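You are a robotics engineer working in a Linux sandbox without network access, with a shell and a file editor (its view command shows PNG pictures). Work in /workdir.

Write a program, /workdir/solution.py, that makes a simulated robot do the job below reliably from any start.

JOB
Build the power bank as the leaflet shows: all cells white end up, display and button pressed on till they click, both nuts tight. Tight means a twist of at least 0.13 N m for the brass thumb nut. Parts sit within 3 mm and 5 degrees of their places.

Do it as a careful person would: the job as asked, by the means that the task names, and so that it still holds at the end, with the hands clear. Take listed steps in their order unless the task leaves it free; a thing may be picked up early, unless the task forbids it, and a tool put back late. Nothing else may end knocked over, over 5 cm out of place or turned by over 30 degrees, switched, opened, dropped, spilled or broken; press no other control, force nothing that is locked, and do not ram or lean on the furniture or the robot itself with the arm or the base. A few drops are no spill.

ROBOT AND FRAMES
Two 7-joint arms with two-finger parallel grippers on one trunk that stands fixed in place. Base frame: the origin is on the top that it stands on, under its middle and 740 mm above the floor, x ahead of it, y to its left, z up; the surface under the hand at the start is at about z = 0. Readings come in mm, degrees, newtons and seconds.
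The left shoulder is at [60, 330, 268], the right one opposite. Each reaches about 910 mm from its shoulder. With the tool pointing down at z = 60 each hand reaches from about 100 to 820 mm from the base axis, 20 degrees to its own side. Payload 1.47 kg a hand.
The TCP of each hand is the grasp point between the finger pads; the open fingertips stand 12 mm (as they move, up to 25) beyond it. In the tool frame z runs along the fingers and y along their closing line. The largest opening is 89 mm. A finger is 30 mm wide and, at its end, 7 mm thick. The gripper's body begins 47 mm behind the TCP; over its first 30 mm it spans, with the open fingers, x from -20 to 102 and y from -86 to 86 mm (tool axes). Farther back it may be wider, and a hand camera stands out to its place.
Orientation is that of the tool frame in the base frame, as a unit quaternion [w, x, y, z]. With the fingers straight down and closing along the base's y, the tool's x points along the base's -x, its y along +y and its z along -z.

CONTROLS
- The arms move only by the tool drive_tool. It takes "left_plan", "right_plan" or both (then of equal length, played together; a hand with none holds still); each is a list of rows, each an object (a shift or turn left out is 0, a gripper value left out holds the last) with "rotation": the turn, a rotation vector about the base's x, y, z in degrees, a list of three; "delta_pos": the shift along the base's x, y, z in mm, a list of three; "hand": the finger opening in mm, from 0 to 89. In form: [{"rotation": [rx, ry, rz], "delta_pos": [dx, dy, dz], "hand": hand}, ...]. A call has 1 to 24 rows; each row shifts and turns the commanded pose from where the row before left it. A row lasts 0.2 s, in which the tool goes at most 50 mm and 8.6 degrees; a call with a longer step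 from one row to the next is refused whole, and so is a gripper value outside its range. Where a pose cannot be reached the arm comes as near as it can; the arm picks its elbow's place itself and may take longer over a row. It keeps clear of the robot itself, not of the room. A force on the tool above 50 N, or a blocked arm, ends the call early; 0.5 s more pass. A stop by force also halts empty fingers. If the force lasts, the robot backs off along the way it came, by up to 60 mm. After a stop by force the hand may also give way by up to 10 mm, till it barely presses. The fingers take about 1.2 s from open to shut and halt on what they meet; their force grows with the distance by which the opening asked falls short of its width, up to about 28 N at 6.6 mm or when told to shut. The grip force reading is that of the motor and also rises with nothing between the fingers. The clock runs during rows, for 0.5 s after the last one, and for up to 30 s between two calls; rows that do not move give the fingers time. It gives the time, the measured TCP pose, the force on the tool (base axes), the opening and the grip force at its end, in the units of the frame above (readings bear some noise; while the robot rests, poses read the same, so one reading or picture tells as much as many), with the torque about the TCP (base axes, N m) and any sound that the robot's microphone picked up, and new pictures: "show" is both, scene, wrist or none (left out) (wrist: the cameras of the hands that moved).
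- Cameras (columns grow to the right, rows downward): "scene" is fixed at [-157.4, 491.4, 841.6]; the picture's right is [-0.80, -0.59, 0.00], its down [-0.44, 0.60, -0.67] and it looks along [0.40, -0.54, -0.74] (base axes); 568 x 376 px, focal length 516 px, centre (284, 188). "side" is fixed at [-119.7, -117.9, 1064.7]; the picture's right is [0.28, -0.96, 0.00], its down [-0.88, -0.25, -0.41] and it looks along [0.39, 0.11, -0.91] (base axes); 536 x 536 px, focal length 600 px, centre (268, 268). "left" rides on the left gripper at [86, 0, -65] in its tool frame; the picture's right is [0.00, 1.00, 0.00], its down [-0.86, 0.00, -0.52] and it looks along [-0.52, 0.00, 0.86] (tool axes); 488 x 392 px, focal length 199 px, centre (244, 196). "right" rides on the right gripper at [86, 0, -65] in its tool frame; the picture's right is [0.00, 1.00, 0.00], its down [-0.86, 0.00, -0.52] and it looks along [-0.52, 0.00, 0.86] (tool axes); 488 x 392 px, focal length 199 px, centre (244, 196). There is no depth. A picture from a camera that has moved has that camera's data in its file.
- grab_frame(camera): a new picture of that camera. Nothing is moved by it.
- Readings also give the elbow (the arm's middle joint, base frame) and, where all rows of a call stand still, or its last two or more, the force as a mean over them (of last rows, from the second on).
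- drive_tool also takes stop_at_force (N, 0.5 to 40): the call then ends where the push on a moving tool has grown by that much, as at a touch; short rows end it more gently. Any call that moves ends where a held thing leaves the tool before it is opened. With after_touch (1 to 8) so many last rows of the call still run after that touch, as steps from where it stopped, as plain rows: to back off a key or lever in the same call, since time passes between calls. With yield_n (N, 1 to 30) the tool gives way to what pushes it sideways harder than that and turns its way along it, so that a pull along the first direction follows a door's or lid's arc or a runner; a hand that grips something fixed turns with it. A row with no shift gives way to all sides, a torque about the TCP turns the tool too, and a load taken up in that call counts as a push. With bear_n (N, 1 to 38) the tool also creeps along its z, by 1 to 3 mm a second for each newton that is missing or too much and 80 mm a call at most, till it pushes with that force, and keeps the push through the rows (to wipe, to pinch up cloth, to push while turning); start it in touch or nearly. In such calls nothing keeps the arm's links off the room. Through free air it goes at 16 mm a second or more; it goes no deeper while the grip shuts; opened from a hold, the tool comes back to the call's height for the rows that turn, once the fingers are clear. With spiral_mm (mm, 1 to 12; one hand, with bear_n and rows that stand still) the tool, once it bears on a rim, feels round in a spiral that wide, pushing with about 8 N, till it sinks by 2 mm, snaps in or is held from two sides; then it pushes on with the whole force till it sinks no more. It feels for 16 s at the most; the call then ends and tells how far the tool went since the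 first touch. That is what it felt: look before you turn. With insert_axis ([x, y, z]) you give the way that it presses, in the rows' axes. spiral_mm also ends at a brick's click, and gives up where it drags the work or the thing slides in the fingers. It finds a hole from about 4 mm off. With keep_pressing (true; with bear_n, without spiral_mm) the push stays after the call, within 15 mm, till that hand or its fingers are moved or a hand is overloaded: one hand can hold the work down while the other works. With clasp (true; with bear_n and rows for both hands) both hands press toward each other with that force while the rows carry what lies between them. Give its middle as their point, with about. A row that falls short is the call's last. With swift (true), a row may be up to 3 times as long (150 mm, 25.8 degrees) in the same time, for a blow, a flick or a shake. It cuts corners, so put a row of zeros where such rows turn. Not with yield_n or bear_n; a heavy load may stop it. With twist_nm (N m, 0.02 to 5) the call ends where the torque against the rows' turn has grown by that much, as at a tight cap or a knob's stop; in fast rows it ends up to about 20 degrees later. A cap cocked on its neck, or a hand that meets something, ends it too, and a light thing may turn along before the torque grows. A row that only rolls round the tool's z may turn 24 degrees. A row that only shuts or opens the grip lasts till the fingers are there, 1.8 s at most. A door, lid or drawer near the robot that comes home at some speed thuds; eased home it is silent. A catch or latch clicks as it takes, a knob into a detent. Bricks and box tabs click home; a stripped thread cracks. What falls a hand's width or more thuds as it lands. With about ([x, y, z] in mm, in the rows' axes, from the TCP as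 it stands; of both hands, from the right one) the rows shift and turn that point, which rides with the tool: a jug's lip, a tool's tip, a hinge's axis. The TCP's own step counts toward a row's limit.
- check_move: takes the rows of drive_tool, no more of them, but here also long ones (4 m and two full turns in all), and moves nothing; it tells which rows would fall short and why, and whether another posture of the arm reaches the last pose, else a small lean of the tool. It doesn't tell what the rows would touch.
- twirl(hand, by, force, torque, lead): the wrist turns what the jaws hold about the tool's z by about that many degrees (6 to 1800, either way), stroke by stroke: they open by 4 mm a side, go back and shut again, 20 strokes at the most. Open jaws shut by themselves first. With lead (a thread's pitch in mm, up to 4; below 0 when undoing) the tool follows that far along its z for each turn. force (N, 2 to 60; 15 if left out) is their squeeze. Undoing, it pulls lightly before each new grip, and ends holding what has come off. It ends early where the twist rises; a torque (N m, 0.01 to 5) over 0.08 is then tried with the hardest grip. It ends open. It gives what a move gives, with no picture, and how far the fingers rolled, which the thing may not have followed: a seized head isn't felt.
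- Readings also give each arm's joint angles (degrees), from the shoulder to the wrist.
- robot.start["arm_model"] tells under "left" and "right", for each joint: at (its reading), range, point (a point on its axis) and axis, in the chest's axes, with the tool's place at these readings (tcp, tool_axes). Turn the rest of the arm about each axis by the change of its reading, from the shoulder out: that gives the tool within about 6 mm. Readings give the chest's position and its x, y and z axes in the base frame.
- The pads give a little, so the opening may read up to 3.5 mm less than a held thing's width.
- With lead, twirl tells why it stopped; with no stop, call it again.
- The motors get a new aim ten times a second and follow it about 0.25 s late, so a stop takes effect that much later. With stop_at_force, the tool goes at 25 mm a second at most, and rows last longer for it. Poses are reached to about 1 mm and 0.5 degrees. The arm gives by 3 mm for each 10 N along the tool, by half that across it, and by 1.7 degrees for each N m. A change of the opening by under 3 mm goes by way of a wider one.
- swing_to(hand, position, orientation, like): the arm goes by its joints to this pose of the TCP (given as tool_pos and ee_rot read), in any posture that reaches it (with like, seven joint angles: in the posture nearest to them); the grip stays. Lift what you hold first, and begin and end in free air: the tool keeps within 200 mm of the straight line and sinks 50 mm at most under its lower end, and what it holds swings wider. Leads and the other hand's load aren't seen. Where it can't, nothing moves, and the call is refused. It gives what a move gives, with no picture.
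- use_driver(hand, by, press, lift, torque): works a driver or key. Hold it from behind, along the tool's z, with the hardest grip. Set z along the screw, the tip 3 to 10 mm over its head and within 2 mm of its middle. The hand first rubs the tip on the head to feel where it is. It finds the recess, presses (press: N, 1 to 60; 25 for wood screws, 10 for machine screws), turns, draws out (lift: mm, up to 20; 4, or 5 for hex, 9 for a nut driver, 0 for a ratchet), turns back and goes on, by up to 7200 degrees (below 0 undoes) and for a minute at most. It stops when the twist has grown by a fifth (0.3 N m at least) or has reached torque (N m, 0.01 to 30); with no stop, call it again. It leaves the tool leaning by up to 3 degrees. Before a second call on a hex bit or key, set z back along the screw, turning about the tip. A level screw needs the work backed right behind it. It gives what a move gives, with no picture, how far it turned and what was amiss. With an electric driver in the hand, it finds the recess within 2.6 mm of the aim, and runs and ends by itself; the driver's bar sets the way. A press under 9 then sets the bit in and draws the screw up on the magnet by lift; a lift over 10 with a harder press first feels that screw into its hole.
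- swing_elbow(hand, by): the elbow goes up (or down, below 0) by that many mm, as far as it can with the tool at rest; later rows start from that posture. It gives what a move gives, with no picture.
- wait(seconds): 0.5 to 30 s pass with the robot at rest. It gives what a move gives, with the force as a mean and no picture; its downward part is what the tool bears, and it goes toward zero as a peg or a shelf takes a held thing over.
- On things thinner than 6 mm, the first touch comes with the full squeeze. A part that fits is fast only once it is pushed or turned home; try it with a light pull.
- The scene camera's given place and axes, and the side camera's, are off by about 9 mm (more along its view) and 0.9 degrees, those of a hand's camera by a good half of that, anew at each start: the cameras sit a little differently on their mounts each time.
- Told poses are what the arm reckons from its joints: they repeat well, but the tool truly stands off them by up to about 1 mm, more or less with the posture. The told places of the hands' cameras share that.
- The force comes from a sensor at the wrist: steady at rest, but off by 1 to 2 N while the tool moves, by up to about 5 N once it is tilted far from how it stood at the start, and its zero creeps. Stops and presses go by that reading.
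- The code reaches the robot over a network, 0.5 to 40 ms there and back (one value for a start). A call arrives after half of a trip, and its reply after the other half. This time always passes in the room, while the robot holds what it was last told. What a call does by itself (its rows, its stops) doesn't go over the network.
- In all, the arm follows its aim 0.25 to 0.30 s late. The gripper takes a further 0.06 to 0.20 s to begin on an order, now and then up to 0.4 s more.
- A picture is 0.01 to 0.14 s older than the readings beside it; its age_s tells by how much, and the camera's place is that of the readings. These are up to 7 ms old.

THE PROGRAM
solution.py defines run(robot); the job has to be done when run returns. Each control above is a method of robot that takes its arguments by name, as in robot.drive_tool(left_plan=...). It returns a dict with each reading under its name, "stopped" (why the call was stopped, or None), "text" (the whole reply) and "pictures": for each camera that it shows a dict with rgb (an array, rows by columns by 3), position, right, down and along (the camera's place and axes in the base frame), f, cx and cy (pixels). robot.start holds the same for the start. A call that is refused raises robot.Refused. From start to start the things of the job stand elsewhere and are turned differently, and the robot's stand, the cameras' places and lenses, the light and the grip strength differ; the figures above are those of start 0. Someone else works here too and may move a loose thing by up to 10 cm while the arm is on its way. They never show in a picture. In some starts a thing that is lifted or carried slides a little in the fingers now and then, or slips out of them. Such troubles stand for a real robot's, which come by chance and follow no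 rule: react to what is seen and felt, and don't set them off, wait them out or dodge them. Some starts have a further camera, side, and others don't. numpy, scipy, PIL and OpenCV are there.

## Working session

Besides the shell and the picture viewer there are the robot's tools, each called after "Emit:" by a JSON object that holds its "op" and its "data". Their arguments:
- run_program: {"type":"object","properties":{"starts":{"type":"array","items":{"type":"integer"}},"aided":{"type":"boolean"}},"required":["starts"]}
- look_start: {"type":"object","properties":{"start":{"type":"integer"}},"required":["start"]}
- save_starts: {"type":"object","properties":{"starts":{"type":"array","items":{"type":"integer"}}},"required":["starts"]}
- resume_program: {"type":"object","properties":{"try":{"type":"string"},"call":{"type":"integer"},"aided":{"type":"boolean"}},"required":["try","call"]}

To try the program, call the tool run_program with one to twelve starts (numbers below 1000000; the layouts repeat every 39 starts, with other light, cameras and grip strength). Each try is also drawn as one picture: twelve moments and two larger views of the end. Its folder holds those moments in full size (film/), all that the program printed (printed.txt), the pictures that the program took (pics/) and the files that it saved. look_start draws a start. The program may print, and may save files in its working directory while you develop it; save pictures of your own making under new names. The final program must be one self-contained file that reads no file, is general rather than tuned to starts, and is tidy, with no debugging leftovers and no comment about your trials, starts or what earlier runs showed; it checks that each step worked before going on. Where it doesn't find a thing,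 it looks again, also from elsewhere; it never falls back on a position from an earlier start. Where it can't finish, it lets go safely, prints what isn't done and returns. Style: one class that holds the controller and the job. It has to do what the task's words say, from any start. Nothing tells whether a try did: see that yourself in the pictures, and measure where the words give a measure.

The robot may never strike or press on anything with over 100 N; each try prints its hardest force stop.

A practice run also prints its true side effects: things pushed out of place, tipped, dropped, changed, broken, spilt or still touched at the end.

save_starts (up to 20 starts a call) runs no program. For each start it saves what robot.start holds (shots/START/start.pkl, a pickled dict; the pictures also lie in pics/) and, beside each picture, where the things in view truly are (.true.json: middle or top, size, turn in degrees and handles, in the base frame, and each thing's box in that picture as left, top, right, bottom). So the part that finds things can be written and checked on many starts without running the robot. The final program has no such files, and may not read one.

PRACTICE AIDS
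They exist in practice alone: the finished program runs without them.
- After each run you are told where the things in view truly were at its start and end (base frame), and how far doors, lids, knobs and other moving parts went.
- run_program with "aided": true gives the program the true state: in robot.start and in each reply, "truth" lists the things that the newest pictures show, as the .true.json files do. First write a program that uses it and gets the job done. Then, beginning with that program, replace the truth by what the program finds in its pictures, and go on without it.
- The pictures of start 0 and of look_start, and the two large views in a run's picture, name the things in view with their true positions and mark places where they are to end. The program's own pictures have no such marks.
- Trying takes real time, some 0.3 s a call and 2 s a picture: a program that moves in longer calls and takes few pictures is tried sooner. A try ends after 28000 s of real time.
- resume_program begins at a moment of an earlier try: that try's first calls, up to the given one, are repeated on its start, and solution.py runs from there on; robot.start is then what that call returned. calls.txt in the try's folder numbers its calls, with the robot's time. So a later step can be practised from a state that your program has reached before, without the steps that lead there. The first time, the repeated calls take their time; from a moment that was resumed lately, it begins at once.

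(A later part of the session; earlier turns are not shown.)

```bash
cd /workdir && cat src/40_finding.py src/60_seeing.py
```

```text
# ----------------------------------------------------------------------------------------------
# Finding things by their colours
# ----------------------------------------------------------------------------------------------

MAP_STEP = 2.0
# Colour, range of hue (degrees round grey in log red/green and log blue/green), least saturation.
HUES = ((BROWN, -80, -35, 0.3), (NAVY, 100, 130, 0.35), (PURPLE, 42, 88, 0.55), (RED, -22, 15, 0.9),
        (ORANGE, -61, -28, 1.1), (BRASS, -105, -61, 1.0), (GREEN, -170, -122, 0.55))


def colours_of(view):
    """Names the colour of each pixel. The blue table serves as the reference for cast and brightness."""
    logs = np.log(cv2.GaussianBlur(view.image, (0, 0), 0.5) + 0.002)
    chroma, brightness = logs[..., [0, 2]] - logs[..., [1]], logs.mean(2)
    blue, some = np.array([-0.75, 0.57]), chroma[::4, ::4].reshape(-1, 2)
    for tolerance in (0.5, 0.25, 0.2):
        near = np.linalg.norm(some - blue, axis=1) < tolerance
        blue = np.median(some[near], 0) if near.sum() > 100 else blue
    table = np.linalg.norm(chroma - blue, axis=2) < 0.27
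    share = cv2.blur(table.astype(np.float32), (41, 41))
    usual = np.median(brightness[table]) if table.any() else brightness.mean()
    brightness -= (cv2.blur(brightness * table, (41, 41)) + 0.02 * usual) / (share + 0.02)
    tint = chroma - blue - (0.73, -0.6)
    hue, saturation = np.degrees(np.arctan2(tint[..., 1], tint[..., 0])), np.linalg.norm(tint, axis=2)
    colours = np.full(hue.shape, OTHER, np.uint8)
    colours[(saturation < 0.38) & (brightness < 0.55)] = DARK
    colours[table] = BLUE
    for colour, low, high, least in HUES:
        colours[(hue > low) & (hue < high) & (saturation > least) & ~table] = colour
    colours[(saturation < 0.45) & (brightness > 0.65)] = WHITE
    rows, columns = np.mgrid[1:hue.shape[0]:3, 1:hue.shape[1]:3]
    rays = np.stack([columns - view.centre[0], rows - view.centre[1], np.full(rows.shape, view.focus)], -1)
    rays = rays @ view.pose[:3, :3].T
    ends = view.pose[:3, 3] + rays * (view.pose[2, 3] / np.maximum(-rays[..., 2:], 20))
    covered = cv2.dilate(hidden(view.pose[:3, 3], ends, view.blinds).astype(np.uint8), np.ones((2, 2)))
    colours[cv2.resize(covered, hue.shape[::-1], interpolation=cv2.INTER_NEAREST) > 0] = UNSEEN
    return colours


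def sharpness(camera, points):
    """How well a camera sees level patches at the points; 1 from straight above at 300 mm."""
    rays = camera[:3, 3] - points
    span = np.linalg.norm(rays, axis=-1)
    return (300 / span) ** 2 * np.maximum(rays[..., 2] / span, 0) ** 3


def map_points(area, z=0.0):
    """The points of a map of the area (least x, least y, greatest x, greatest y), by x and y."""
    x, y = np.meshgrid(np.arange(area[0], area[2], MAP_STEP), np.arange(area[1], area[3], MAP_STEP), indexing="ij")
    return np.stack([x, y, np.full(x.shape, z)], -1).astype(np.float32)


def colour_map(view, points):
    pixels, inside = project(view, points)
    return cv2.remap(view.colours, pixels.astype(np.float32), None, cv2.INTER_NEAREST) * inside


def colour_shares(views, points, *groups):
    """For each group of colours, how far the views agree that the points have one of them."""
    total, shares = 1e-4, [0.0] * len(groups)
    for view in views:
        colours = colour_map(view, points)
        weight = (colours != UNSEEN) * np.minimum(sharpness(view.pose, points), 2) ** 2
        total = total + weight
        shares = [share + weight * np.isin(colours, group) for share, group in zip(shares, groups)]
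    return [(share / total).astype(np.float32) for share in shares]


def colour_matches(kind, views, area, most):
    """Level poses at which the kind's top has its colour and stands out from what is round it."""
    points = map_points(area, kind.height + 5 * kind.leans)
    own, ground = colour_shares(views, points, WHITE if kind is CELL else kind.colour, [BLUE, BROWN, PURPLE])
    reach = int(np.hypot(kind.length, kind.width) / 2 / MAP_STEP) + 6
    patch = map_points((-reach * MAP_STEP,) * 2 + ((reach + 0.5) * MAP_STEP,) * 2)
    beyond = np.linalg.norm(patch, axis=2) - kind.length / 2
    around = (beyond > 2) & (beyond < 12)
    if kind is CELL:
        ground, around = 2 * colour_shares(views, points - (0, 0, 20), [PURPLE])[0], beyond < 3
    best, best_yaw = np.zeros(own.shape), np.zeros(own.shape)
    for yaw in np.arange(0, 180, 4 if kind.length > 50 else 10) if kind.turns else [0]:
        depth = depth_outside(placed(turn(z=yaw), [prism(kind.length, kind.width, -99, 99, kind.radius)])[0], patch)
        inner, outer = (depth < (-2 if kind is CELL else 0)) & (depth > -9), (depth > 1.5) & (depth < 8)
        if kind in (CASE, DISPLAY):
            inner, outer = (depth < 0) & (depth > -2.7), outer | (depth < -4) & (depth > -10)
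        score = cv2.filter2D(own, -1, inner / inner.sum() - 0.8 * outer / outer.sum(), borderType=cv2.BORDER_CONSTANT)
        best_yaw[score > best] = yaw
        best = np.maximum(best, score)
    best *= np.minimum(1, 2.5 * cv2.filter2D(ground, -1, around / around.sum()))
    matches = []
    while len(matches) < most and best.max() > 0.15:
        peak = np.unravel_index(best.argmax(), best.shape)
        matches.append((shift(*points[peak][:2]) @ turn(z=best_yaw[peak]), best[peak]))
        best[np.linalg.norm(points - points[peak], axis=2) < max(14, kind.width)] = 0
    return matches


def best_views(views, point, count):
    """The views that show the point best."""
    seeing = [view for view in views if colour_map(view, point[None, None])[0, 0] != UNSEEN]
    return sorted(seeing, key=lambda view: -sharpness(view.pose, point))[:count]


def share_seen(thing, view, blinds):
    """How much of a thing lies in the picture and is not hidden."""
    points = apply(thing.pose, thing.kind.edges["point"])
    return (project(view, points)[1] & ~hidden(view.pose[:3, 3], points, view.blinds + blinds)).mean()


def fit_lying(kind, pose, views, off=3.0, blinds=()):
    """Fits a thing that lies on the table, or on a stand, within about off mm of the pose."""
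    if kind.leans:
        return fit(kind.edges, pose, views, (off, off, off, 2 * off, off, off), blinds)
    pose, support, amount = fit(kind.edges, pose, views, (off, off, 0.4, 0.01, 0.01, off if kind.turns else 0.01), blinds)
    return level(pose), support, amount


def find(kind, views, area, most=None):
    """The things of a kind that the views show in the area, the most certain first."""
    found = []
    for pose, match in colour_matches(kind, views, area, most or kind.count + (5 if kind.colour == DARK else 3)):
        near = best_views(views, pose[:3, 3] + (0, 0, kind.height), 3)
        if not near:
            continue
        starts = [pose @ turn(z=yaw) for yaw in ((0, 180) if kind.turns == 1 else (0,))]
        if kind.leans:
            starts = [p @ shift(z=z) @ turn(x=roll) for p in starts for z, roll in ((1, 0), (8, 0), (6, 12), (6, -12))]
        pose = max((fit_lying(kind, start, near) for start in starts), key=lambda result: result[1])[0]
        pose, support, _ = fit_lying(kind, pose, near, 1.5)
        found.append(SimpleNamespace(kind=kind, pose=pose, support=support, match=match, failed=[]))
    return sorted(found, key=lambda thing: -thing.support * np.sqrt(thing.match))


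def is_sure(thing):
    return thing.support * np.sqrt(thing.match) > {LID.name: 0.49, RACK.name: 0.22, TRAY.name: 0.2}.get(thing.kind.name, 0.37)


def overlap(thing, other):
    """Whether two things would have to stand in the same place; cells do stand in the rack."""
    if {thing.kind.name, other.kind.name} == {RACK.name, CELL.name}:
        return False
    small, large = sorted((thing, other), key=lambda entry: entry.kind.length)
    outline = placed(level(large.pose), [prism(large.kind.length, large.kind.width, -999, 999, large.kind.radius)])[0]
    return depth_outside(outline, small.pose[:3, 3]) < small.kind.width / 2 - 4


def room_from(views):
    """The walls where the blue table is seen to end, and the leaflets that lean against the back one."""
    points = map_points((-100, -1100, 900, 500))
    blue, paper = colour_shares(views, points, [BLUE], [WHITE, DARK])
    table = points[cv2.erode((blue > 0.4).astype(np.uint8), np.ones((9, 9)), borderValue=0) > 0]
    right, back = table[:, 1].min() - 8, table[:, 0].max() + 8
    room = [prism(4000, 200, 0, 2000, y=right - 100), prism(200, 4000, 0, 2000, x=back + 100)]
    front = np.roll(paper, -2, 0) * np.roll(blue, 2, 0) * (points[..., 0] > 400) * (points[..., 0] < back - 100)
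    line = map_points((-30, -212, 31, 213))
    yaws = np.arange(-7, 7.1, 0.5)
    bands = [np.abs(line[..., 0] + line[..., 1] * np.radians(yaw)) < 3 for yaw in yaws]
    scores = np.array([cv2.filter2D(front, -1, band / band.sum(), borderType=cv2.BORDER_CONSTANT) for band in bands])
    if scores.max() < 0.3:
        return room + leaflet(shift(back - 230, right), 3000)
    scores[..., np.argmax(scores.max((0, 1)) > 0.6 * scores.max()) + 120:] = 0
    yaw, row, column = np.unravel_index(scores.argmax(), scores.shape)
    middle = shift(*points[row, column]) @ turn(z=yaws[yaw])
    return room + leaflet(middle @ shift(-3, -220), 440) + leaflet(shift(middle[0, 3] - 20, middle[1, 3] + 220), 1000)


def leaflet(corner, width):
    return placed(corner @ turn(y=30.5), [prism(200, width, 0, 310, x=100, y=width / 2)])


# ----------------------------------------------------------------------------------------------
# Where the cameras sit on the hands
# ----------------------------------------------------------------------------------------------

def finger_edges():
    """The outline of the open fingers as their own camera sees it, in the tool frame."""
    lines = (((-14.4, 44.4, -23), (0, 0, 28), (0, -1, 0)), ((-11, 44.4, 10.2), (22, 0, 0), (0, -1, 0)),
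             ((15.4, 46.9, 9.9), (0, 4, 0), (0, 0, 1)), ((16, 51.45, -3), (0, 0, 12), (0, 1, 0)))
    return np.array([((start + np.multiply(span, share)) * side, np.multiply(span, side) / 8, (1, 0, -1),
                      np.multiply(outward, side), True, -1)
                     for start, span, outward in lines for side in ((1, 1, 1), (1, -1, 1))
                     for share in np.linspace(0, 1, 8)], EDGE)


FINGER_EDGES = finger_edges()


def mount_by_fingers(picture):
    """The camera's pose in the tool frame, from where the open fingers show in its picture."""
    view = view_of(picture, NOMINAL_MOUNT)
    starts = [NOMINAL_MOUNT @ shift(*offset) @ inverse(NOMINAL_MOUNT)
              for offset in grid((-7, 0, 7), (-7, 0, 7), (-18, -9, 0, 9, 18))]
    tool = max((fit(FINGER_EDGES, start, [view], (3, 3, 3, 0.1, 0.1, 0.1)) for start in starts),
               key=lambda result: result[1])[0]
    return inverse(fit(FINGER_EDGES, tool, [view], (1, 1, 1, 0.3, 0.3, 0.3))[0]) @ NOMINAL_MOUNT


def carried_over(pose):
    """Turns a small shift and turn in a pose's own axes into one in the axes that it is given in."""
    result = np.kron(np.eye(2), pose[:3, :3])
    result[:3, 3:] = np.radians(np.cross(np.eye(3), pose[:3, 3]) @ pose[:3, :3])
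    return result


def adjust_mounts(mounts, views, things):
    """Refines both cameras' mounts together with the poses of things that stand level on the table."""
    spread = np.r_[np.tile((2, 2, 2, 0.3, 0.3, 0.3), 2), np.tile((3, 3, 0.05, 0.01, 0.01, 3), len(things))]
    for tolerance in (4, 3, 2, 1.5, 1, 1, 1):
        normal, pull = np.diag(spread ** -2.0), np.zeros(len(spread))
        for view in views:
            view.pose = view.tool @ mounts[view.hand]
            bare = SimpleNamespace(**{**vars(view), "blinds": []})
            sights = [(k, thing.kind.edges, thing.pose, view) for k, thing in enumerate(things)]
            for k, edges, pose, seen_in in sights + [(None, FINGER_EDGES, view.tool, bare)]:
                motion, weights, strength = look_across(edges, pose, seen_in, 6)
                misses, trust = nearest_edges(strength, tolerance)
                rows, first = np.zeros((len(motion), len(spread))), 6 * HANDS.index(view.hand)
                rows[:, first:first + 6] = -motion @ carried_over(inverse(pose) @ view.pose)
                if k is not None:
                    rows[:, 12 + 6 * k:18 + 6 * k] = motion
                normal += rows.T * weights * trust @ rows
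                pull += rows.T * weights * trust @ misses
        changes = np.linalg.solve(normal, pull).reshape(-1, 6)
        mounts.update({hand: nudged(mounts[hand], change) for hand, change in zip(HANDS, changes)})
        for thing, change in zip(things, changes[2:]):
            thing.pose = level(nudged(thing.pose, change), 0)
    for view in views:
        view.pose = view.tool @ mounts[view.hand]


    # ------------------------------------------------------------------ seeing

    def view(self, hand, picture):
        axes = np.array([picture["right"], picture["down"], picture["along"]]).T
        tool, load = self.tool(hand), self.loads[hand]
        tool[:3, :3] = Rotation.from_matrix(axes @ NOMINAL_MOUNT[:3, :3].T).as_matrix()
        fingers = placed(tool, gripper_blinds(self.width(hand)))
        held = placed(tool @ load.in_hand, load.kind.solids) if load else []
        view = view_of(picture, tool @ self.mounts[hand], fingers + held + self.posts())
        view.hand, view.tool, view.fingers, view.colours = hand, tool, fingers, colours_of(view)
        return view

    def look(self, hand):
        self.call("wait", seconds=0.5)
        return self.view(hand, self.call("grab_frame", camera=hand)["pictures"][hand])

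    def look_from(self, hand, offsets):
        """A view from the first of these offsets, along the tool's level axes, that the arm can get to."""
        arm, home, balls = self.arms[hand], self.aims[hand], self.hand_balls(hand)
        for offset in offsets:
            tool = shift(*(level(home)[:3, :3] @ offset)) @ home
            posture, reached = solve_joints(arm, tool, self.joints(hand), 6)
            if (reached[0] and joint_room(arm, posture)[0] > 4 and self.travel_gaps(hand, posture, balls)[0] > 5
                    and self.can_move(hand, tool)):
                self.move(hand, tool)
                break
        return self.look(hand)

    def table_area(self, centre=None, reach=0.0):
        """The part of the table that things can be on; with a centre, as much of it as lies within reach of that."""
        area = np.array([-60, self.room[0].pose[1, 3] + 100, self.room[1].pose[0, 3] - 100, 440])
        if centre is None:
            return area
        x, y = np.clip(centre[:2, 3], area[:2], area[2:])
        return np.clip([x - reach, y - reach, x + reach, y + reach], np.tile(area[:2], 2), np.tile(area[2:], 2))

    def look_round(self, area, thoroughness):
        """Takes pictures from above till each patch of the area is seen that well; gives them."""
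        patches = grid(np.arange(area[0] + 30, min(area[2], 640), 25), np.arange(area[1] + 30, area[3] - 30, 25), [10])
        patches = patches[gap_to(self.room + self.posts(), patches[:, None] + (0, 0, 50), np.zeros(1)) > 20]
        balls, blank = gripper_balls(89), SimpleNamespace(**vars(self.overview[0]))

        def worth(camera):
            blank.pose = camera
            pixels, inside = project(blank, patches)
            inside &= (pixels[:, 1] < 225) & ~hidden(camera[:3, 3], patches, self.posts() + self.room[2:])
            return inside * np.minimum(sharpness(camera, patches), 0.6)

        table = self.table_area()
        stations = [shift(x, y, 225) @ turn(z=yaw) @ DOWN for x, y, yaw in self.random.uniform(
            (max(80, area[0] - 60), max(table[1] + 90, area[1] - 60), 0),
            (min(560, area[2] + 120), min(table[3] - 60, area[3] + 60), 360), (400, 3))]
        stations = [tool for tool in stations
                    if gap_to(self.room + self.posts(), apply(tool, balls[:, :3]), balls[:, 3]) > 20]
        if not stations:
            return []
        worths = np.array([worth(tool @ NOMINAL_MOUNT) for tool in stations])
        needed, views = np.full(len(patches), thoroughness), []
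        for hand in [hand for hand in HANDS if self.loads[hand]] or sorted(HANDS, key=self.is_parked):
            own = patches[:, 1] > (-np.inf if hand == "right" else -150 if self.is_parked("right") else 60)
            untried = np.ones(len(stations), bool)
            for _ in range(4 if hand == "left" else 10):
                gains = np.minimum(worths, needed * own).sum(1) * untried
                for k in np.argsort(-gains)[:40]:
                    untried[k] = False
                    cost, posture = self.best_posture(hand, [stations[k]], balls)
                    if cost < 6:
                        break
                if gains[k] < 5 or cost >= 6:
                    break
                try:
                    self.travel(hand, posture, stations[k], None if self.loads[hand] else 89)
                except RuntimeError:
                    continue
                views.append(self.look(hand))
                needed = np.maximum(0, needed - worths[k])
        return views

    def missing(self, kind):
        held = [load for load in self.loads.values() if load]
        return kind.count - sum(thing.kind is kind for thing in self.things + self.built + held)

    def forget(self, thing):
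        self.things = [other for other in self.things if other is not thing]

    def take_stock(self, views, kinds, area):
        """Adds to the known things those of the kinds that are still missing and that the views show."""
        found = [thing for kind in kinds if self.missing(kind) for thing in find(kind, views, area) if is_sure(thing)]
        for thing in sorted(found, key=lambda thing: -thing.support):
            if self.missing(thing.kind) and not any(overlap(thing, other) for other in self.things + self.built[:1]):
                trace("found", thing)
                self.things.append(thing)

    def survey(self):
        """Finds the room and the parts, and with them where exactly the cameras sit on the hands."""
        self.overview = [self.view(hand, self.robot.start["pictures"][hand]) for hand in HANDS]
        self.room = room_from(self.overview)
        for attempt in range(3):
            self.overview += self.look_round(self.table_area(), 0.55)
            for _ in range(2):
                self.take_stock(self.overview, PARTS + (RACK, TRAY), self.table_area())
                adjust_mounts(self.mounts, self.overview,
                              [thing for thing in self.things if not thing.kind.leans and thing.kind in PARTS])
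            self.room = room_from(self.overview)
            trace("survey", len(self.overview), [kind.name for kind in PARTS + (RACK, TRAY) if self.missing(kind)])
            if not any(self.missing(kind) for kind in PARTS):
                break
        for thing in self.things:
            near = best_views(self.overview, thing.pose[:3, 3] + (0, 0, thing.kind.height), 4)
            thing.pose = fit_lying(thing.kind, thing.pose, near, 1.5)[0]

    def search(self, kind, centre=None):
        """Looks for a part that is missing: round where it was last, or else all over the table."""
        area = self.table_area(centre, 160)
        trace("search", kind.name, area)
        self.take_stock(self.look_round(area, 0.9), [kind], area)

    def watch(self, view):
        """Looks anew for the parts near the hand that the view does not show in their places."""
        moved = []
        for thing in self.things:
            blinds = self.others(thing)
            if (thing.kind in PARTS and np.linalg.norm((thing.pose - view.tool)[:2, 3]) < 200
                    and share_seen(thing, view, blinds) > 0.4
                    and fit_lying(thing.kind, thing.pose, [view], 1.5, blinds)[1] < 0.32):
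                moved.append(thing)
        if moved:
            self.rise(view.hand)
            for thing in moved:
                self.forget(thing)
            for thing in moved:
                self.search(thing.kind, thing.pose)
            raise RuntimeError("the %s is not where it was" % moved[0].kind.name)

    def refit(self, thing, views, off):
        """Corrects a loose thing's pose from new views."""
        pose, support, amount = fit_lying(thing.kind, thing.pose, views, off, self.others(thing))
        trace("refit", thing, pose, support, amount)
        if support > 0.36 and amount > 12:
            thing.pose = pose
        self.watch(views[-1])

    def refit_load(self, hand, view, doubt=0.25):
        """Corrects how the part sits in the fingers. It has slid in them if that fits the view better by doubt."""
        load, view = self.loads[hand], SimpleNamespace(**{**vars(view), "blinds": view.fingers})
        yaw = 0.5 if load.kind.turns else 0.01
        firm, slid = (fit(load.kind.edges, view.tool @ load.gripped, [view], spread)
                      for spread in ((0.8, 0.3, 0.4, 0.4, 0.8, yaw), (4, 0.3, 4, 0.5, 6, yaw)))
        pose, support, amount = slid if slid[1] > firm[1] + doubt else firm
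        trace("load", load, inverse(view.tool) @ pose, support, amount)
        if slid[1] > firm[1] + 0.1:
            trace("SLID" if pose is slid[0] else "slid?", firm[1], slid[1], _d(view.tool @ load.gripped, slid[0]))
        load.in_hand = inverse(view.tool) @ pose

    def move_assembly(self, pose):
        for part in self.built:
            part.pose = level(pose, 0) @ part.seat

    def fit_assembly(self, parts, views, off):
        """Fits these of the built parts to the views; gives the base's pose and how well they bear it out."""
        edges = np.concatenate([placed_edges(part.seat, part.kind.edges) for part in parts])
        pose, support, amount = fit(edges, self.built[0].pose, views, (off, off, 0.4, 0.01, 0.01, 0.7 * off),
                                    self.others(None))
        trace("assembly", self.built[0], pose, support, amount)
        return level(pose), support if amount > 30 else None

    def sight_assembly(self, views):
        """Corrects the assembly's pose from new views, and looks for it if the newest one does not show it there."""
        home = self.built[0].pose
        self.move_assembly(self.fit_assembly(self.built, views, 2)[0])
        support = self.fit_assembly(self.built, views[-1:], 0.5)[1]
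        if support is None or support > 0.28:
            return self.watch(views[-1])
        self.rise(views[-1].hand)
        area = self.table_area(home, 180)
        views = self.look_round(area, 1.3)
        outline = SimpleNamespace(**{**vars(BASE), "colour": SOLID_COLOURS})
        best = 0.3, home
        for start in [home] + [pose for pose, _ in colour_matches(outline, views, area, 6)] if views else []:
            self.move_assembly(start @ turn(z=180 * (start[:3, 0] @ home[:3, 0] < 0)))
            self.move_assembly(self.fit_assembly(self.built, views, 4)[0])
            pose, support = self.fit_assembly(self.built, views, 1.5)
            best = max(best, (support or 0, pose), key=lambda entry: entry[0])
        self.move_assembly(best[1])
        raise RuntimeError("the power bank is not where it was")

    def is_seated(self, kind, seat, view):
        """Whether the view shows a part of the kind in that seat."""
        self.move_assembly(self.fit_assembly(self.built, [view], 1.5)[0])
        blinds = self.solids(part for part in self.built if part.seat is not seat)
        pose, support, amount = fit(kind.edges, self.built[0].pose @ seat, [view], (1, 1, 2, 0.5, 0.5, 0.5), blinds)
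        trace("seated", SimpleNamespace(kind=kind, pose=self.built[0].pose @ seat), pose, support, amount)
        return support > 0.4
```

```bash
cd /workdir && cat src/50_motion.py
```

```text
# ----------------------------------------------------------------------------------------------
# The controller and the job
# ----------------------------------------------------------------------------------------------

CLEAR_HEIGHT = 125.0  # Above this the hand passes over everything that stands on the table.
NUT_TORQUE = 0.17
NUT_PITCH = 0.7
ATTEMPTS = 10
EASY_COST = 8.0
SEARCH_OFFSETS = ((0, 0), (0, 0), (2, 0), (-2, 0), (0, 1.5), (0, -1.5))
ASIDE = ((-45, 45, 0), (-45, -45, 0), (-45, 0, 0), (0, 50, 0), (0, -50, 0))
PARKED = np.array([150, 14, 10, 8, 0, 40, 0.0])
VIA_RANGE = np.array([(-165, -40, -95, 40, -165, -80, -165), (165, 35, 95, 170, 165, 150, 165)])
CLUTTER = prism(4000, 4000, -100, CLEAR_HEIGHT - 10)


class PowerBankBuilder:
    """Steps that go wrong raise RuntimeError; the step is then taken up again from what is seen."""

    def __init__(self, robot):
        self.robot = robot
        self.readings = dict(robot.start)
        chest = np.array(robot.start["chest position"])
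        self.arms = {hand: arm_from(robot.start["arm_model"][hand], chest) for hand in HANDS}
        self.aims = {hand: self.tool(hand) for hand in HANDS}
        self.parked = {hand: arm_state(self.arms[hand], PARKED)[1][0] for hand in HANDS}
        self.loads = {hand: None for hand in HANDS}
        self.mounts = {hand: mount_by_fingers(robot.start["pictures"][hand]) for hand in HANDS}
        self.random = np.random.default_rng(0)
        self.room = []
        self.things = []
        self.overview = []
        self.built = []
        self.vacated = []
        self.heard = ""

    # ------------------------------------------------------------------ readings and plain moves

    def call(self, control, **arguments):
        reply = getattr(self.robot, control)(**arguments)
        self.readings.update({key: value for key, value in reply.items() if key.startswith(HANDS)})
        self.heard += str(reply.get("heard", ""))
        return reply

    def tool(self, hand):
        w, x, y, z = self.readings[hand + "_ee_rot"]
        pose = shift(*self.readings[hand + "_tool_pos"])
        pose[:3, :3] = Rotation.from_quat([x, y, z, w]).as_matrix()
        return pose

    def joints(self, hand):
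        return np.array(self.readings[hand + "_joint angles"], float)

    def width(self, hand):
        return self.readings[hand + "_gripper_width"]

    def force(self, hand):
        return np.array(self.readings[hand + "_ft_force"])

    def drive(self, hand, poses, opening=None, **options):
        """Takes the commanded pose through the given ones; returns why it stopped early, if it did."""
        for first in range(0, len(poses), 24):
            line, rows = [self.aims[hand]] + poses[first:first + 24], []
            for start, end in zip(line, line[1:]):
                delta, rotation = step_between(start, end)
                rows.append({"delta_pos": delta.tolist(), "rotation": rotation.tolist()})
            if opening is not None:
                rows[0]["hand"] = float(opening)
            stopped = self.call("drive_tool", **{hand + "_plan": rows}, **options)["stopped"]
            self.aims[hand] = line[-1]
            if stopped:
                self.aims[hand] = self.tool(hand)
                if "row's line" in stopped:
                    dense = [p for a, b in zip(line, line[1:]) for p in [a] + poses_between(a, b, 0.1, 1)]
                    self.aims[hand] = min(dense, key=lambda pose: distance(pose, self.tool(hand)))
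                return stopped
        return None

    def move(self, hand, target, opening=None, mm=45.0):
        """A straight move through free air."""
        stopped = self.drive(hand, poses_between(self.aims[hand], target, mm, 8), opening)
        if stopped:
            raise RuntimeError(stopped)
        if distance(self.tool(hand), target) > 4:
            raise RuntimeError("the hand fell short of its aim")

    def settle(self, hand, target, point):
        """The arm stops up to a millimetre off. Comes down anew until a point of the tool is where it belongs."""
        aim = target
        for attempt in range(6):
            away = shift(*self.random.uniform((-1, -1, 5), (1, 1, 11))) @ aim
            stopped = self.drive(hand, poses_between(self.aims[hand], away, 15, 4) + [away, aim, aim, aim])
            if stopped:
                raise RuntimeError(stopped)
            miss = (apply(target, [point]) - apply(self.tool(hand), [point]))[0] * (1, 1, 0)
            trace("miss", miss[:2])
            if np.linalg.norm(miss) < 0.3 + 0.06 * attempt:
                return
            aim = shift(*(0.3 * miss)) @ aim

    def feel(self, hand, delta, force, mm):
        """Shifts the hand in rows of so many mm until the push on it has grown by the force; tells if it did."""
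        target = shift(*delta) @ self.aims[hand]
        stopped = self.drive(hand, poses_between(self.aims[hand], target, mm, 8), stop_at_force=force)
        if stopped and "as much as was asked" not in stopped:
            raise RuntimeError(stopped)
        return bool(stopped)

    def ease_down(self, hand, force):
        """Presses down for a second while the hand gives way sideways, so that chamfers centre what it holds."""
        stopped = self.drive(hand, [self.aims[hand]] * 5, bear_n=force, yield_n=1)
        self.aims[hand] = self.tool(hand)
        if stopped:
            raise RuntimeError(stopped)

    def can_move(self, hand, target):
        delta, rotation = step_between(self.aims[hand], target)
        rows = [{"delta_pos": (delta / 6).tolist(), "rotation": (rotation / 6).tolist()}] * 6
        return "fall short" not in self.call("check_move", **{hand + "_plan": rows})["text"]

    def creep(self, hand, target):
        """A slow straight move among the things, which ends at any touch."""
        if self.drive(hand, poses_between(self.aims[hand], target, 5, 4), stop_at_force=4):
            raise RuntimeError("the hand met something on its way")

    def set_opening(self, hand, opening):
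        self.drive(hand, [self.aims[hand]], opening)

    def swing(self, hand, posture, target=None):
        target = arm_state(self.arms[hand], posture)[0][0] if target is None else target
        x, y, z, w = Rotation.from_matrix(target[:3, :3]).as_quat().tolist()
        stopped = self.call("swing_to", hand=hand, position=target[:3, 3].tolist(), orientation=[w, x, y, z],
                            like=posture.tolist())["stopped"]
        self.aims[hand] = self.tool(hand) if stopped else target
        if stopped:
            raise RuntimeError(stopped)

    # ------------------------------------------------------------------ keeping clear

    def hand_balls(self, hand):
        """The gripper as it is now, with what it holds."""
        balls, load = gripper_balls(self.width(hand)), self.loads[hand]
        return balls if load is None else np.concatenate([balls, load_balls(load.kind, load.in_hand)])

    def foot(self, hand):
        return placed(shift(*self.arms[hand].foot), ARM_FOOT)

    def posts(self):
        return CAMERA_POST + self.foot("left") + self.foot("right")

    def arm_gaps(self, hand, postures, balls):
        """For each posture the gap of the arm to the room, and of arm and hand to the arm itself and the parked one."""
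        other = HANDS[hand == "left"]
        tools, centres = arm_state(self.arms[hand], postures)
        gap = np.where(gap_to([CLUTTER], centres, ARM_RADII) > 0, gap_to(self.room + CAMERA_POST, centres, ARM_RADII), -1)
        bulk = balls[balls[:, 3] > 5]
        outer = np.concatenate([centres[:, ARM_LINKS > 5], apply(tools, bulk[:, :3])], 1)
        radii = np.r_[ARM_RADII[ARM_LINKS > 5] - 4, bulk[:, 3]]
        own = np.minimum(gap_between(outer, radii, centres[:, ARM_LINKS < 4], ARM_RADII[ARM_LINKS < 4]),
                         gap_to(self.foot(hand), outer, radii, 60.0)) - 7
        forearm = (ARM_LINKS == 4) | (ARM_LINKS == 5) & (ARM_BALLS[:, 3] < 800)
        own = np.minimum(own, gap_between(outer[:, -len(bulk):], bulk[:, 3], centres[:, forearm], ARM_RADII[forearm]))
        wrist = (ARM_LINKS == 5) & (ARM_BALLS[:, 3] > 780)
        own = np.minimum(own, gap_between(centres[:, wrist], ARM_RADII[wrist] - 4,
                                          centres[:, ARM_LINKS < 3], ARM_RADII[ARM_LINKS < 3]))
        outer, radii = np.concatenate([centres[:, ARM_LINKS < 6], outer], 1), np.r_[ARM_RADII[ARM_LINKS < 6], radii]
        apart = np.minimum(gap_to(self.foot(other), outer, radii, 60.0),
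                           gap_between(outer, radii, self.parked[other], ARM_RADII))
        return np.minimum.reduce([gap, own - 12, apart - 22])

    def travel_gaps(self, hand, postures, balls):
        """For each posture the smallest gap of arm and hand on a way above the things on the table."""
        other = HANDS[hand == "left"]
        tools, centres = arm_state(self.arms[hand], postures)
        hand_centres = apply(tools, balls[:, :3])
        solids = self.room + self.posts() + [CLUTTER]
        gap = np.minimum(self.arm_gaps(hand, postures, balls), gap_to(solids, hand_centres, balls[:, 3]))
        other_tool, other_centres = arm_state(self.arms[other], self.joints(other))
        other_centres = np.concatenate([other_centres[0], apply(other_tool[0], [(0, 0, -40), (20, 0, -100)])])
        other_radii = np.r_[ARM_RADII, 95, 100]
        coarse = (balls[:, 3] > 5) | (np.arange(len(balls)) % 4 == 0)
        return np.minimum(gap, gap_between(np.concatenate([centres, hand_centres[:, coarse]], 1),
                                           np.r_[ARM_RADII, balls[coarse, 3]], other_centres, other_radii))

    def route(self, hand, goal, direct):
        """Postures that lead to the goal by clear, straight joint moves, or None."""
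        arm, start, balls = self.arms[hand], self.joints(hand), self.hand_balls(hand)
        ends = np.array([start, goal])
        end_gaps = self.travel_gaps(hand, ends, balls)
        if end_gaps[1] < 0:
            return None

        def clear(a, b):
            line = joint_line(a, b)
            away = np.abs(line[:, None] - ends)[..., :6].max(-1)
            needed = np.minimum(12.0, (np.minimum(end_gaps, 12) - 2 + 0.25 * np.maximum(away - 6, 0)).min(1))
            places = arm_state(arm, line)[0][:, :3, 3]
            chord = np.linspace(places[0], places[-1], len(places))
            return (np.linalg.norm(places - chord, axis=1).max() < 170
                    and places[:, 2].min() > min(places[0, 2], places[-1, 2]) - 40
                    and (self.travel_gaps(hand, line, balls) >= needed).all())

        if direct and clear(start, goal):
            return [goal]
        trees = [[[start]], [[goal]]]
        for attempt in range(400):
            sample = start + (goal - start) * self.random.uniform(size=7)
            sample += self.random.normal(size=7) * (12 + attempt / 6) * np.array([1, 1, 1, 1, 0.5, 1, 0])
            sample[[1, 3]] -= self.random.uniform(0, 20), self.random.uniform(0, 30)
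            sample = np.clip(sample, *VIA_RANGE)
            if sample[5] < -10 and abs(sample[4]) < 90 or self.travel_gaps(hand, sample, balls)[0] < 12:
                continue
            joined = []
            for tree in trees:
                nearest = sorted(tree, key=lambda path: np.abs(path[-1] - sample).sum() + 100 * len(path))[:2]
                path = next((path for path in nearest if clear(path[-1], sample)), None)
                if path:
                    tree.append(path + [sample])
                    joined.append(path)
            if len(joined) == 2:
                way, short = joined[0] + [sample] + joined[1][::-1], [0]
                while short[-1] < len(way) - 1:
                    short.append(next(k for k in range(len(way) - 1 - (short == [0]), short[-1], -1)
                                      if k == short[-1] + 1 or clear(way[short[-1]], way[k])))
                return [way[k] for k in short[1:]]
        return None

    def is_parked(self, hand):
        return np.abs(PARKED - self.joints(hand))[:6].max() < 20

    def park(self, hand):
        """Stands the arm upright, out of the other one's way."""
        if not self.is_parked(hand):
            self.follow_route(hand, np.r_[PARKED[:6], self.joints(hand)[6].clip(-150, 150)])

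    def follow_route(self, hand, posture, target=None):
        """Swings along a route, and plans anew where the robot refuses a move or takes another posture than asked."""
        direct = True
        for _ in range(8):
            way = self.route(hand, posture, direct)
            if way is None:
                break
            try:
                for via in way[:-1]:
                    self.swing(hand, via)
                    if np.abs(self.joints(hand) - via).max() > 15:
                        break
                else:
                    return self.swing(hand, posture, target)
            except self.robot.Refused:
                direct = False
        raise RuntimeError("no clear way for the %s arm" % hand)

    def travel(self, hand, posture, target, opening=None):
        """Brings the hand to a pose above the things on the table, in the given posture."""
        self.park(HANDS[hand == "left"])
        if opening is not None and abs(opening - self.width(hand)) > 1.5:
            self.set_opening(hand, opening)
        self.follow_route(hand, posture, target)

    def best_posture(self, hand, poses, balls, near=None):
        """The cost and the posture of the arm at the first pose from which it best follows them all."""
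        arm = self.arms[hand]
        near = self.joints(hand) if near is None else near
        resting = near[3] < 20
        near = np.r_[30, 0, 0, 100, 0, 90, near[6]] if resting else near
        if any(np.linalg.norm(apply(pose, [(0, 0, -250)]) - arm.points[1]) > 740 for pose in poses):
            return np.inf, None
        postures = current = postures_for(arm, poses[0], near)
        if not len(postures):
            return np.inf, None
        gap, room = self.arm_gaps(hand, current, balls), joint_room(arm, current)
        for pose in [p for a, b in zip(poses, poses[1:]) for p in poses_between(a, b, 55, 15)]:
            if gap.max() < 2:
                return np.inf, None
            current, reached = solve_joints(arm, pose, current, 3)
            gap = np.minimum(gap, np.where(reached, self.arm_gaps(hand, current, balls), -1))
            room = np.minimum(room, joint_room(arm, current))
        stretch = np.maximum(0, 55 - np.minimum(postures[:, 3], current[:, 3]))
        cost = (np.abs(postures - near).max(1) / 60 + np.abs(postures[:, [2, 4]]).sum(1) / 90
                + np.maximum(0, 25 - gap) / 5 + np.maximum(0, 20 - room) / 4 + stretch / 8
                + 4 * (np.abs(postures[:, 4]) > 75) + resting)
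        cost[(gap < 2) | (room < 3)] = np.inf
        return cost.min(), postures[cost.argmin()]
```

```bash
cd /workdir && sed -n 1,260p src/70_handling.py
```

```text
    # ------------------------------------------------------------------ choosing how to hold a part

    def solids(self, things):
        return [solid for thing in things for solid in placed(thing.pose, thing.kind.solids)]

    def others(self, but):
        return self.solids(thing for thing in self.things + self.built if thing is not but)

    def obstacles(self, but=None):
        return self.others(but) + self.room + self.posts()

    def column_gaps(self, tool, opening, obstacles, stops=(0,)):
        """The gripper's gap to the obstacles on its way straight down, for each of some heights above a pose."""
        balls = gripper_balls(opening)
        rises = np.r_[stops, max(stops) + np.array([12, 30, 55, 85, 120])]
        gaps = gap_to(obstacles, apply(tool, balls[:, :3]) + rises[:, None, None] * (0, 0, 1), balls[:, 3], 12.0)
        bulk = balls[balls[:, 3] > 5]
        gaps = np.minimum(gaps, (apply(tool, bulk[:, :3])[:, 2] - bulk[:, 3]).min() + rises - 3)
        return np.minimum.accumulate(gaps[::-1])[::-1][:len(stops)]

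    def best_approach(self, hand, kind, options, balls, near):
        """Of options (cost, tool pose, ...) for coming down, the cheapest that the arm can follow."""
        best = np.inf, None, None
        for option in sorted(options, key=lambda option: option[0]):
            if option[0] + 0.8 < best[0]:
                cost, posture = self.best_posture(hand, [above(option[1], kind.tips + 8), option[1]], balls, near)
                best = min(best, (option[0] + cost, option, posture), key=lambda entry: entry[0])
        return best

    def pick_options(self, thing, grip):
        kind, obstacles, options = thing.kind, self.obstacles(thing), []
        for way in ways_round(kind):
            tool = thing.pose @ way @ grip
            tried = sum(distance(tool, pose) < 5 and tool[:3, 0] @ pose[:3, 0] > 0.9 for pose in thing.failed)
            if self.column_gaps(tool, kind.hold + 5, self.solids([thing]))[0] < 0:
                continue
            gaps = {play: self.column_gaps(tool, kind.hold + play, obstacles)[0] for play in (9, 5)}
            costs = [(1.5 * (play == 5) + 0.06 * max(0, 12 - gap) ** 2, play) for play, gap in gaps.items() if gap > 0.8]
            if costs:
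                options.append((min(costs)[0] + 8 * tried, tool, way, kind.hold + min(costs)[1]))
        return options

    def place_options(self, kind, in_hand, goals, but=None):
        obstacles, options, drops = self.obstacles(but), [], np.arange(kind.drop + 1)
        for goal in [goal @ way for goal in goals for way in ways_round(kind)]:
            gaps = self.column_gaps(goal @ inverse(in_hand), kind.hold + 5, obstacles, drops)
            costs = 0.05 * np.maximum(0, 8 - gaps) ** 2 + 5 * np.maximum(0, 1.5 - gaps)
            drop = np.argmin(costs + 0.6 * drops)
            if gaps[drop] > -0.5:
                options.append((costs[drop] + 0.1 * drop, shift(z=drop) @ goal @ inverse(in_hand), goal, drop))
        return options

    def plan(self, thing, spots=None):
        """The best hand and grip with which to take the thing to a free seat, or else to one of the spots."""
        best, kind = SimpleNamespace(cost=np.inf), thing.kind
        goals = self.free_seats(kind) if spots is None else spots
        for extra, grip in grips_on(kind, spots is not None):
            if extra + 2 > best.cost:
                break
            picks = self.pick_options(thing, grip)
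            places = self.place_options(kind, inverse(grip), goals, thing) if picks else []
            for hand in HANDS if places else []:
                balls = gripper_balls(kind.hold + 9)
                cost, pick, posture = self.best_approach(hand, kind, picks, balls, self.joints(hand))
                if extra + cost < best.cost:
                    rest, place, _ = self.best_approach(hand, kind, places, balls, posture)
                    if extra + cost + rest < best.cost:
                        best = SimpleNamespace(cost=extra + cost + rest, thing=thing, hand=hand, grip=grip, spots=spots,
                                               posture=posture, way=pick[2], opening=pick[3], goal=place[2])
        return best

    def free_seats(self, kind):
        return [self.built[0].pose @ seat for seat in kind.seats
                if not any(part.kind is kind and distance(part.seat, seat) < 1 for part in self.built)]

    def strain(self, points):
        """For each hand, how awkward it is to work at the points: close to its foot, far off, or by the camera post."""
        spans = np.array([np.linalg.norm((points - self.arms[hand].foot)[..., :2], axis=-1) for hand in HANDS])
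        return (np.maximum(0, 290 - spans) / 15 + np.maximum(0, spans - 630) ** 2 / 1000
                + np.maximum(0, 170 - np.linalg.norm(points[..., :2], axis=-1)) / 20)

    def free_spots(self, kind, cost):
        """Some poses on bare table at which a part has room; cost rates the places of its ends, lower being better."""
        points = map_points((60, -720, 560, 360))
        bare = colour_shares(self.overview, points, [BLUE])[0] > 0.6
        for solid in self.vacated:
            bare |= depth_outside(solid, points + (0, 0, 1)) < 10
        for solid in self.obstacles():
            bare &= depth_outside(solid, points + (0, 0, 1)) > 0
        room = cv2.distanceTransform(np.pad(bare, 1).astype(np.uint8), cv2.DIST_L2, 5)[1:-1, 1:-1] * MAP_STEP
        yaws = np.arange(0, 180, 15 if kind.turns else 180)
        poses = np.array([shift(x, y) for x, y in grid(np.arange(120, 501, 10), np.arange(-660, 301, 10))])
        poses = (poses[:, None] @ np.array([turn(z=yaw) for yaw in yaws])).reshape(-1, 4, 4)
        ends = apply(poses, grid(np.linspace(-1, 1, 3) * (kind.length - kind.width) / 2, [0], [0]))
        rows, columns = ((ends - points[0, 0])[..., :2] / MAP_STEP).astype(int).transpose(2, 0, 1)
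        gaps = room[rows, columns].min(1) - kind.width / 2
        costs = np.where(gaps > 14, cost(ends) + np.maximum(0, 45 - gaps) / 12, np.inf)
        spots = []
        while len(spots) < 4 and costs.min() < np.inf:
            spots.append(poses[costs.argmin()])
            costs[np.linalg.norm(poses[:, :3, 3] - spots[-1][:3, 3], axis=1) < 35] = np.inf
        return spots

    def handy_spots(self, kind):
        """Free spots that both hands get to."""
        return self.free_spots(kind, lambda ends: self.strain(ends).max(-1).sum(0))

    def choose(self, kind):
        """The plan for the next thing to pick up: a part to fit, or one that first has to go to a handier spot."""
        things = sorted((thing for thing in self.things if thing.kind is kind),
                        key=lambda thing: distance(thing.pose, self.built[0].pose) + 300 * len(thing.failed))
        plans = []
        for thing in things:
            plans.append(self.plan(thing))
            if plans[-1].cost < EASY_COST:
                return plans[-1]
        for thing in things[:2]:
            def apart(other, thing=thing):
                return min(distance(other.pose, thing.pose) - thing.kind.length / 2,
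                           distance(other.pose, self.built[0].pose) - BASE.length / 2) - other.kind.length / 2

            near = sorted((other for other in self.things if other.kind in PARTS and other is not thing), key=apart)
            for other in [thing] + [other for other in near[:3] if apart(other) < 80]:
                detour = self.plan(other, self.handy_spots(other.kind))
                if detour.cost + 2 < min(plan.cost for plan in plans):
                    home, other.pose = other.pose, detour.goal
                    rest = self.plan(thing).cost
                    if rest == np.inf and other is not thing:
                        rest = self.plan(thing, self.handy_spots(kind)).cost + EASY_COST
                    other.pose, detour.cost = home, detour.cost + rest
                    plans.append(detour)
        return min(plans, key=lambda plan: plan.cost)

    def choose_for_base(self):
        """A plan to move the base if the arms that get to the parts can hardly work on it where it is, or None."""
        base = next(thing for thing in self.things if thing.kind is BASE)
        fetching = self.strain(np.array([(250, 0, 0)] + [thing.pose[:3, 3] for thing in self.things
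                                                         if thing.kind in PARTS[1:]]))
        fetching -= fetching.min(0)

        def cost(ends):
            working = self.strain(ends).max(-1)
            return (fetching[:, None] + working[..., None]).min(0).max(-1)

        def cost_at(pose):
            return cost(apply(pose, [(-31, 0, 0), (31, 0, 0)])[None])[0]

        trace("base", cost_at(base.pose))
        if cost_at(base.pose) > 3.5 and len(base.failed) < 3:
            for spot in self.free_spots(BASE, cost):
                plan = self.plan(base, [spot])
                if plan.cost < np.inf and cost_at(spot) < cost_at(base.pose) - 1.5:
                    return plan
        return None

    # ------------------------------------------------------------------ picking up and putting down

    def pick(self, plan):
        thing, hand, kind = plan.thing, plan.hand, plan.thing.kind
        clear = max(kind.height - kind.tips + 12, 25)

        def grip(height):
            return thing.pose @ plan.way @ shift(z=height) @ plan.grip

        thing.failed.append(grip(0))
        self.travel(hand, plan.posture, above(grip(0)), plan.opening)
        views = [self.look(hand)]
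        self.refit(thing, views, 3)
        self.move(hand, above(grip(clear)))
        self.creep(hand, grip(clear))
        self.refit(thing, views + [self.look(hand)], 1.5)
        self.move(hand, grip(clear))
        down = -thing.pose[:3, 2]
        if not self.feel(hand, down * (clear - 3), 3, 3):
            self.feel(hand, down * (7 if kind is PLATE and thing.pose[2, 3] < 3 else 3), 2, 1)
        short = (grip(0) - self.tool(hand))[:3, 3] @ down
        if short > 2.5:
            raise RuntimeError("something is in the way of the fingers")
        self.set_opening(hand, kind.hold - 2)
        self.set_opening(hand, 0)
        trace("grip", short, self.width(hand), self.force(hand))
        if not -4.5 < self.width(hand) - kind.hold < 2:
            self.set_opening(hand, plan.opening)
            raise RuntimeError("the grip on the %s failed" % kind.name)
        self.forget(thing)
        self.vacated += [] if kind.leans or kind is CELL else self.solids([thing])
        self.take_hold(hand, kind, thing.pose @ plan.way, plan.spots)
        self.move(hand, shift(z=20) @ self.aims[hand], mm=10)
        self.rise(hand)

    def take_hold(self, hand, kind, pose, spots=None):
        """Notes that the fingers have shut on a part; with spots, it is bound for one of them and not for its seat."""
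        in_hand = inverse(self.tool(hand)) @ pose
        in_hand = shift(y=-in_hand[1, 3]) @ in_hand
        self.loads[hand] = SimpleNamespace(kind=kind, in_hand=in_hand, gripped=in_hand, spots=spots)

    def rise(self, hand):
        load = self.loads[hand]
        clear = above(self.aims[hand], load.kind.tips if load else 0)
        if distance(clear, self.aims[hand]) > 2:
            self.move(hand, clear, mm=25)

    def back_out(self, hand):
        """Rises straight up, or, if the arm cannot, on a clear way that turns and leans toward its own foot."""
        load, start, balls = self.loads[hand], self.aims[hand], self.hand_balls(hand)
        clear = above(start, load.kind.tips if load else 0)
        if distance(clear, start) < 2 or self.can_move(hand, clear):
            return self.rise(hand)
        inward = (self.arms[hand].foot - start[:3, 3]) * (1, 1, 0)
        for lean, yaw in grid((0, 25, -25, 50), (0, 25, -25, 50, -50)):
            target = shift(*(lean * inward / np.linalg.norm(inward))) @ clear @ turn(z=yaw)
            way = apply(np.array([start] + poses_between(start, target, 5, 5)), balls[:, :3])
            gaps = gap_to(self.obstacles(), way, balls[:, 3])
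            if gaps.min() >= min(gaps[0], 2) and self.can_move(hand, target):
                return self.move(hand, target, mm=10)
        raise RuntimeError("the %s hand cannot rise" % hand)

    def carry(self, hand, goals):
        """Brings the held part over the handiest of the goals; gives that and how far above it to let go."""
        load, balls = self.loads[hand], self.hand_balls(hand)
        options = self.place_options(load.kind, load.in_hand, goals)
        _, option, posture = self.best_approach(hand, load.kind, options, balls, self.joints(hand))
        if option is None:
            load.spots = self.handy_spots(load.kind) + self.free_spots(load.kind, lambda ends: self.strain(ends)[
                HANDS.index(hand)].max(-1))
            raise RuntimeError("the %s cannot be brought there as it is held" % load.kind.name)
        _, tool, goal, drop = option
        over = above(tool, load.kind.tips)
        better = self.best_posture(hand, [over, tool], balls, posture)[1]
        self.travel(hand, posture if better is None else better, over)
        return goal, drop

    def release(self, hand):
        self.set_opening(hand, self.loads[hand].kind.hold + 5)
        self.loads[hand] = None

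    def put_down(self, hand):
        """Stands the held part on a free spot of the table."""
        load = self.loads[hand]
        goal, _ = self.carry(hand, load.spots or [])
        view = self.look(hand)
        self.watch(view)
        self.refit_load(hand, view, 0.15)
        self.creep(hand, shift(z=12) @ goal @ inverse(load.in_hand))
        self.feel(hand, (0, 0, -20), 2, 1)
        self.things.append(SimpleNamespace(kind=load.kind, pose=goal, failed=[]))
        self.release(hand)
        self.rise(hand)
        self.refit(self.things[-1], [self.look(hand)], 3)

    # ------------------------------------------------------------------ fitting a part

    def held_height(self, hand, frame):
        """How high the underside of the held part is in the assembly."""
        return (inverse(frame) @ self.tool(hand) @ self.loads[hand].in_hand)[2, 3]

    def lower(self, hand, frame, height, mm):
        """Lowers the held part toward a height in the assembly till it bears on something; gives the height reached."""
        if self.held_height(hand, frame) > height + 0.5:
            self.feel(hand, (0, 0, height - self.held_height(hand, frame)), 2.5, mm)
```

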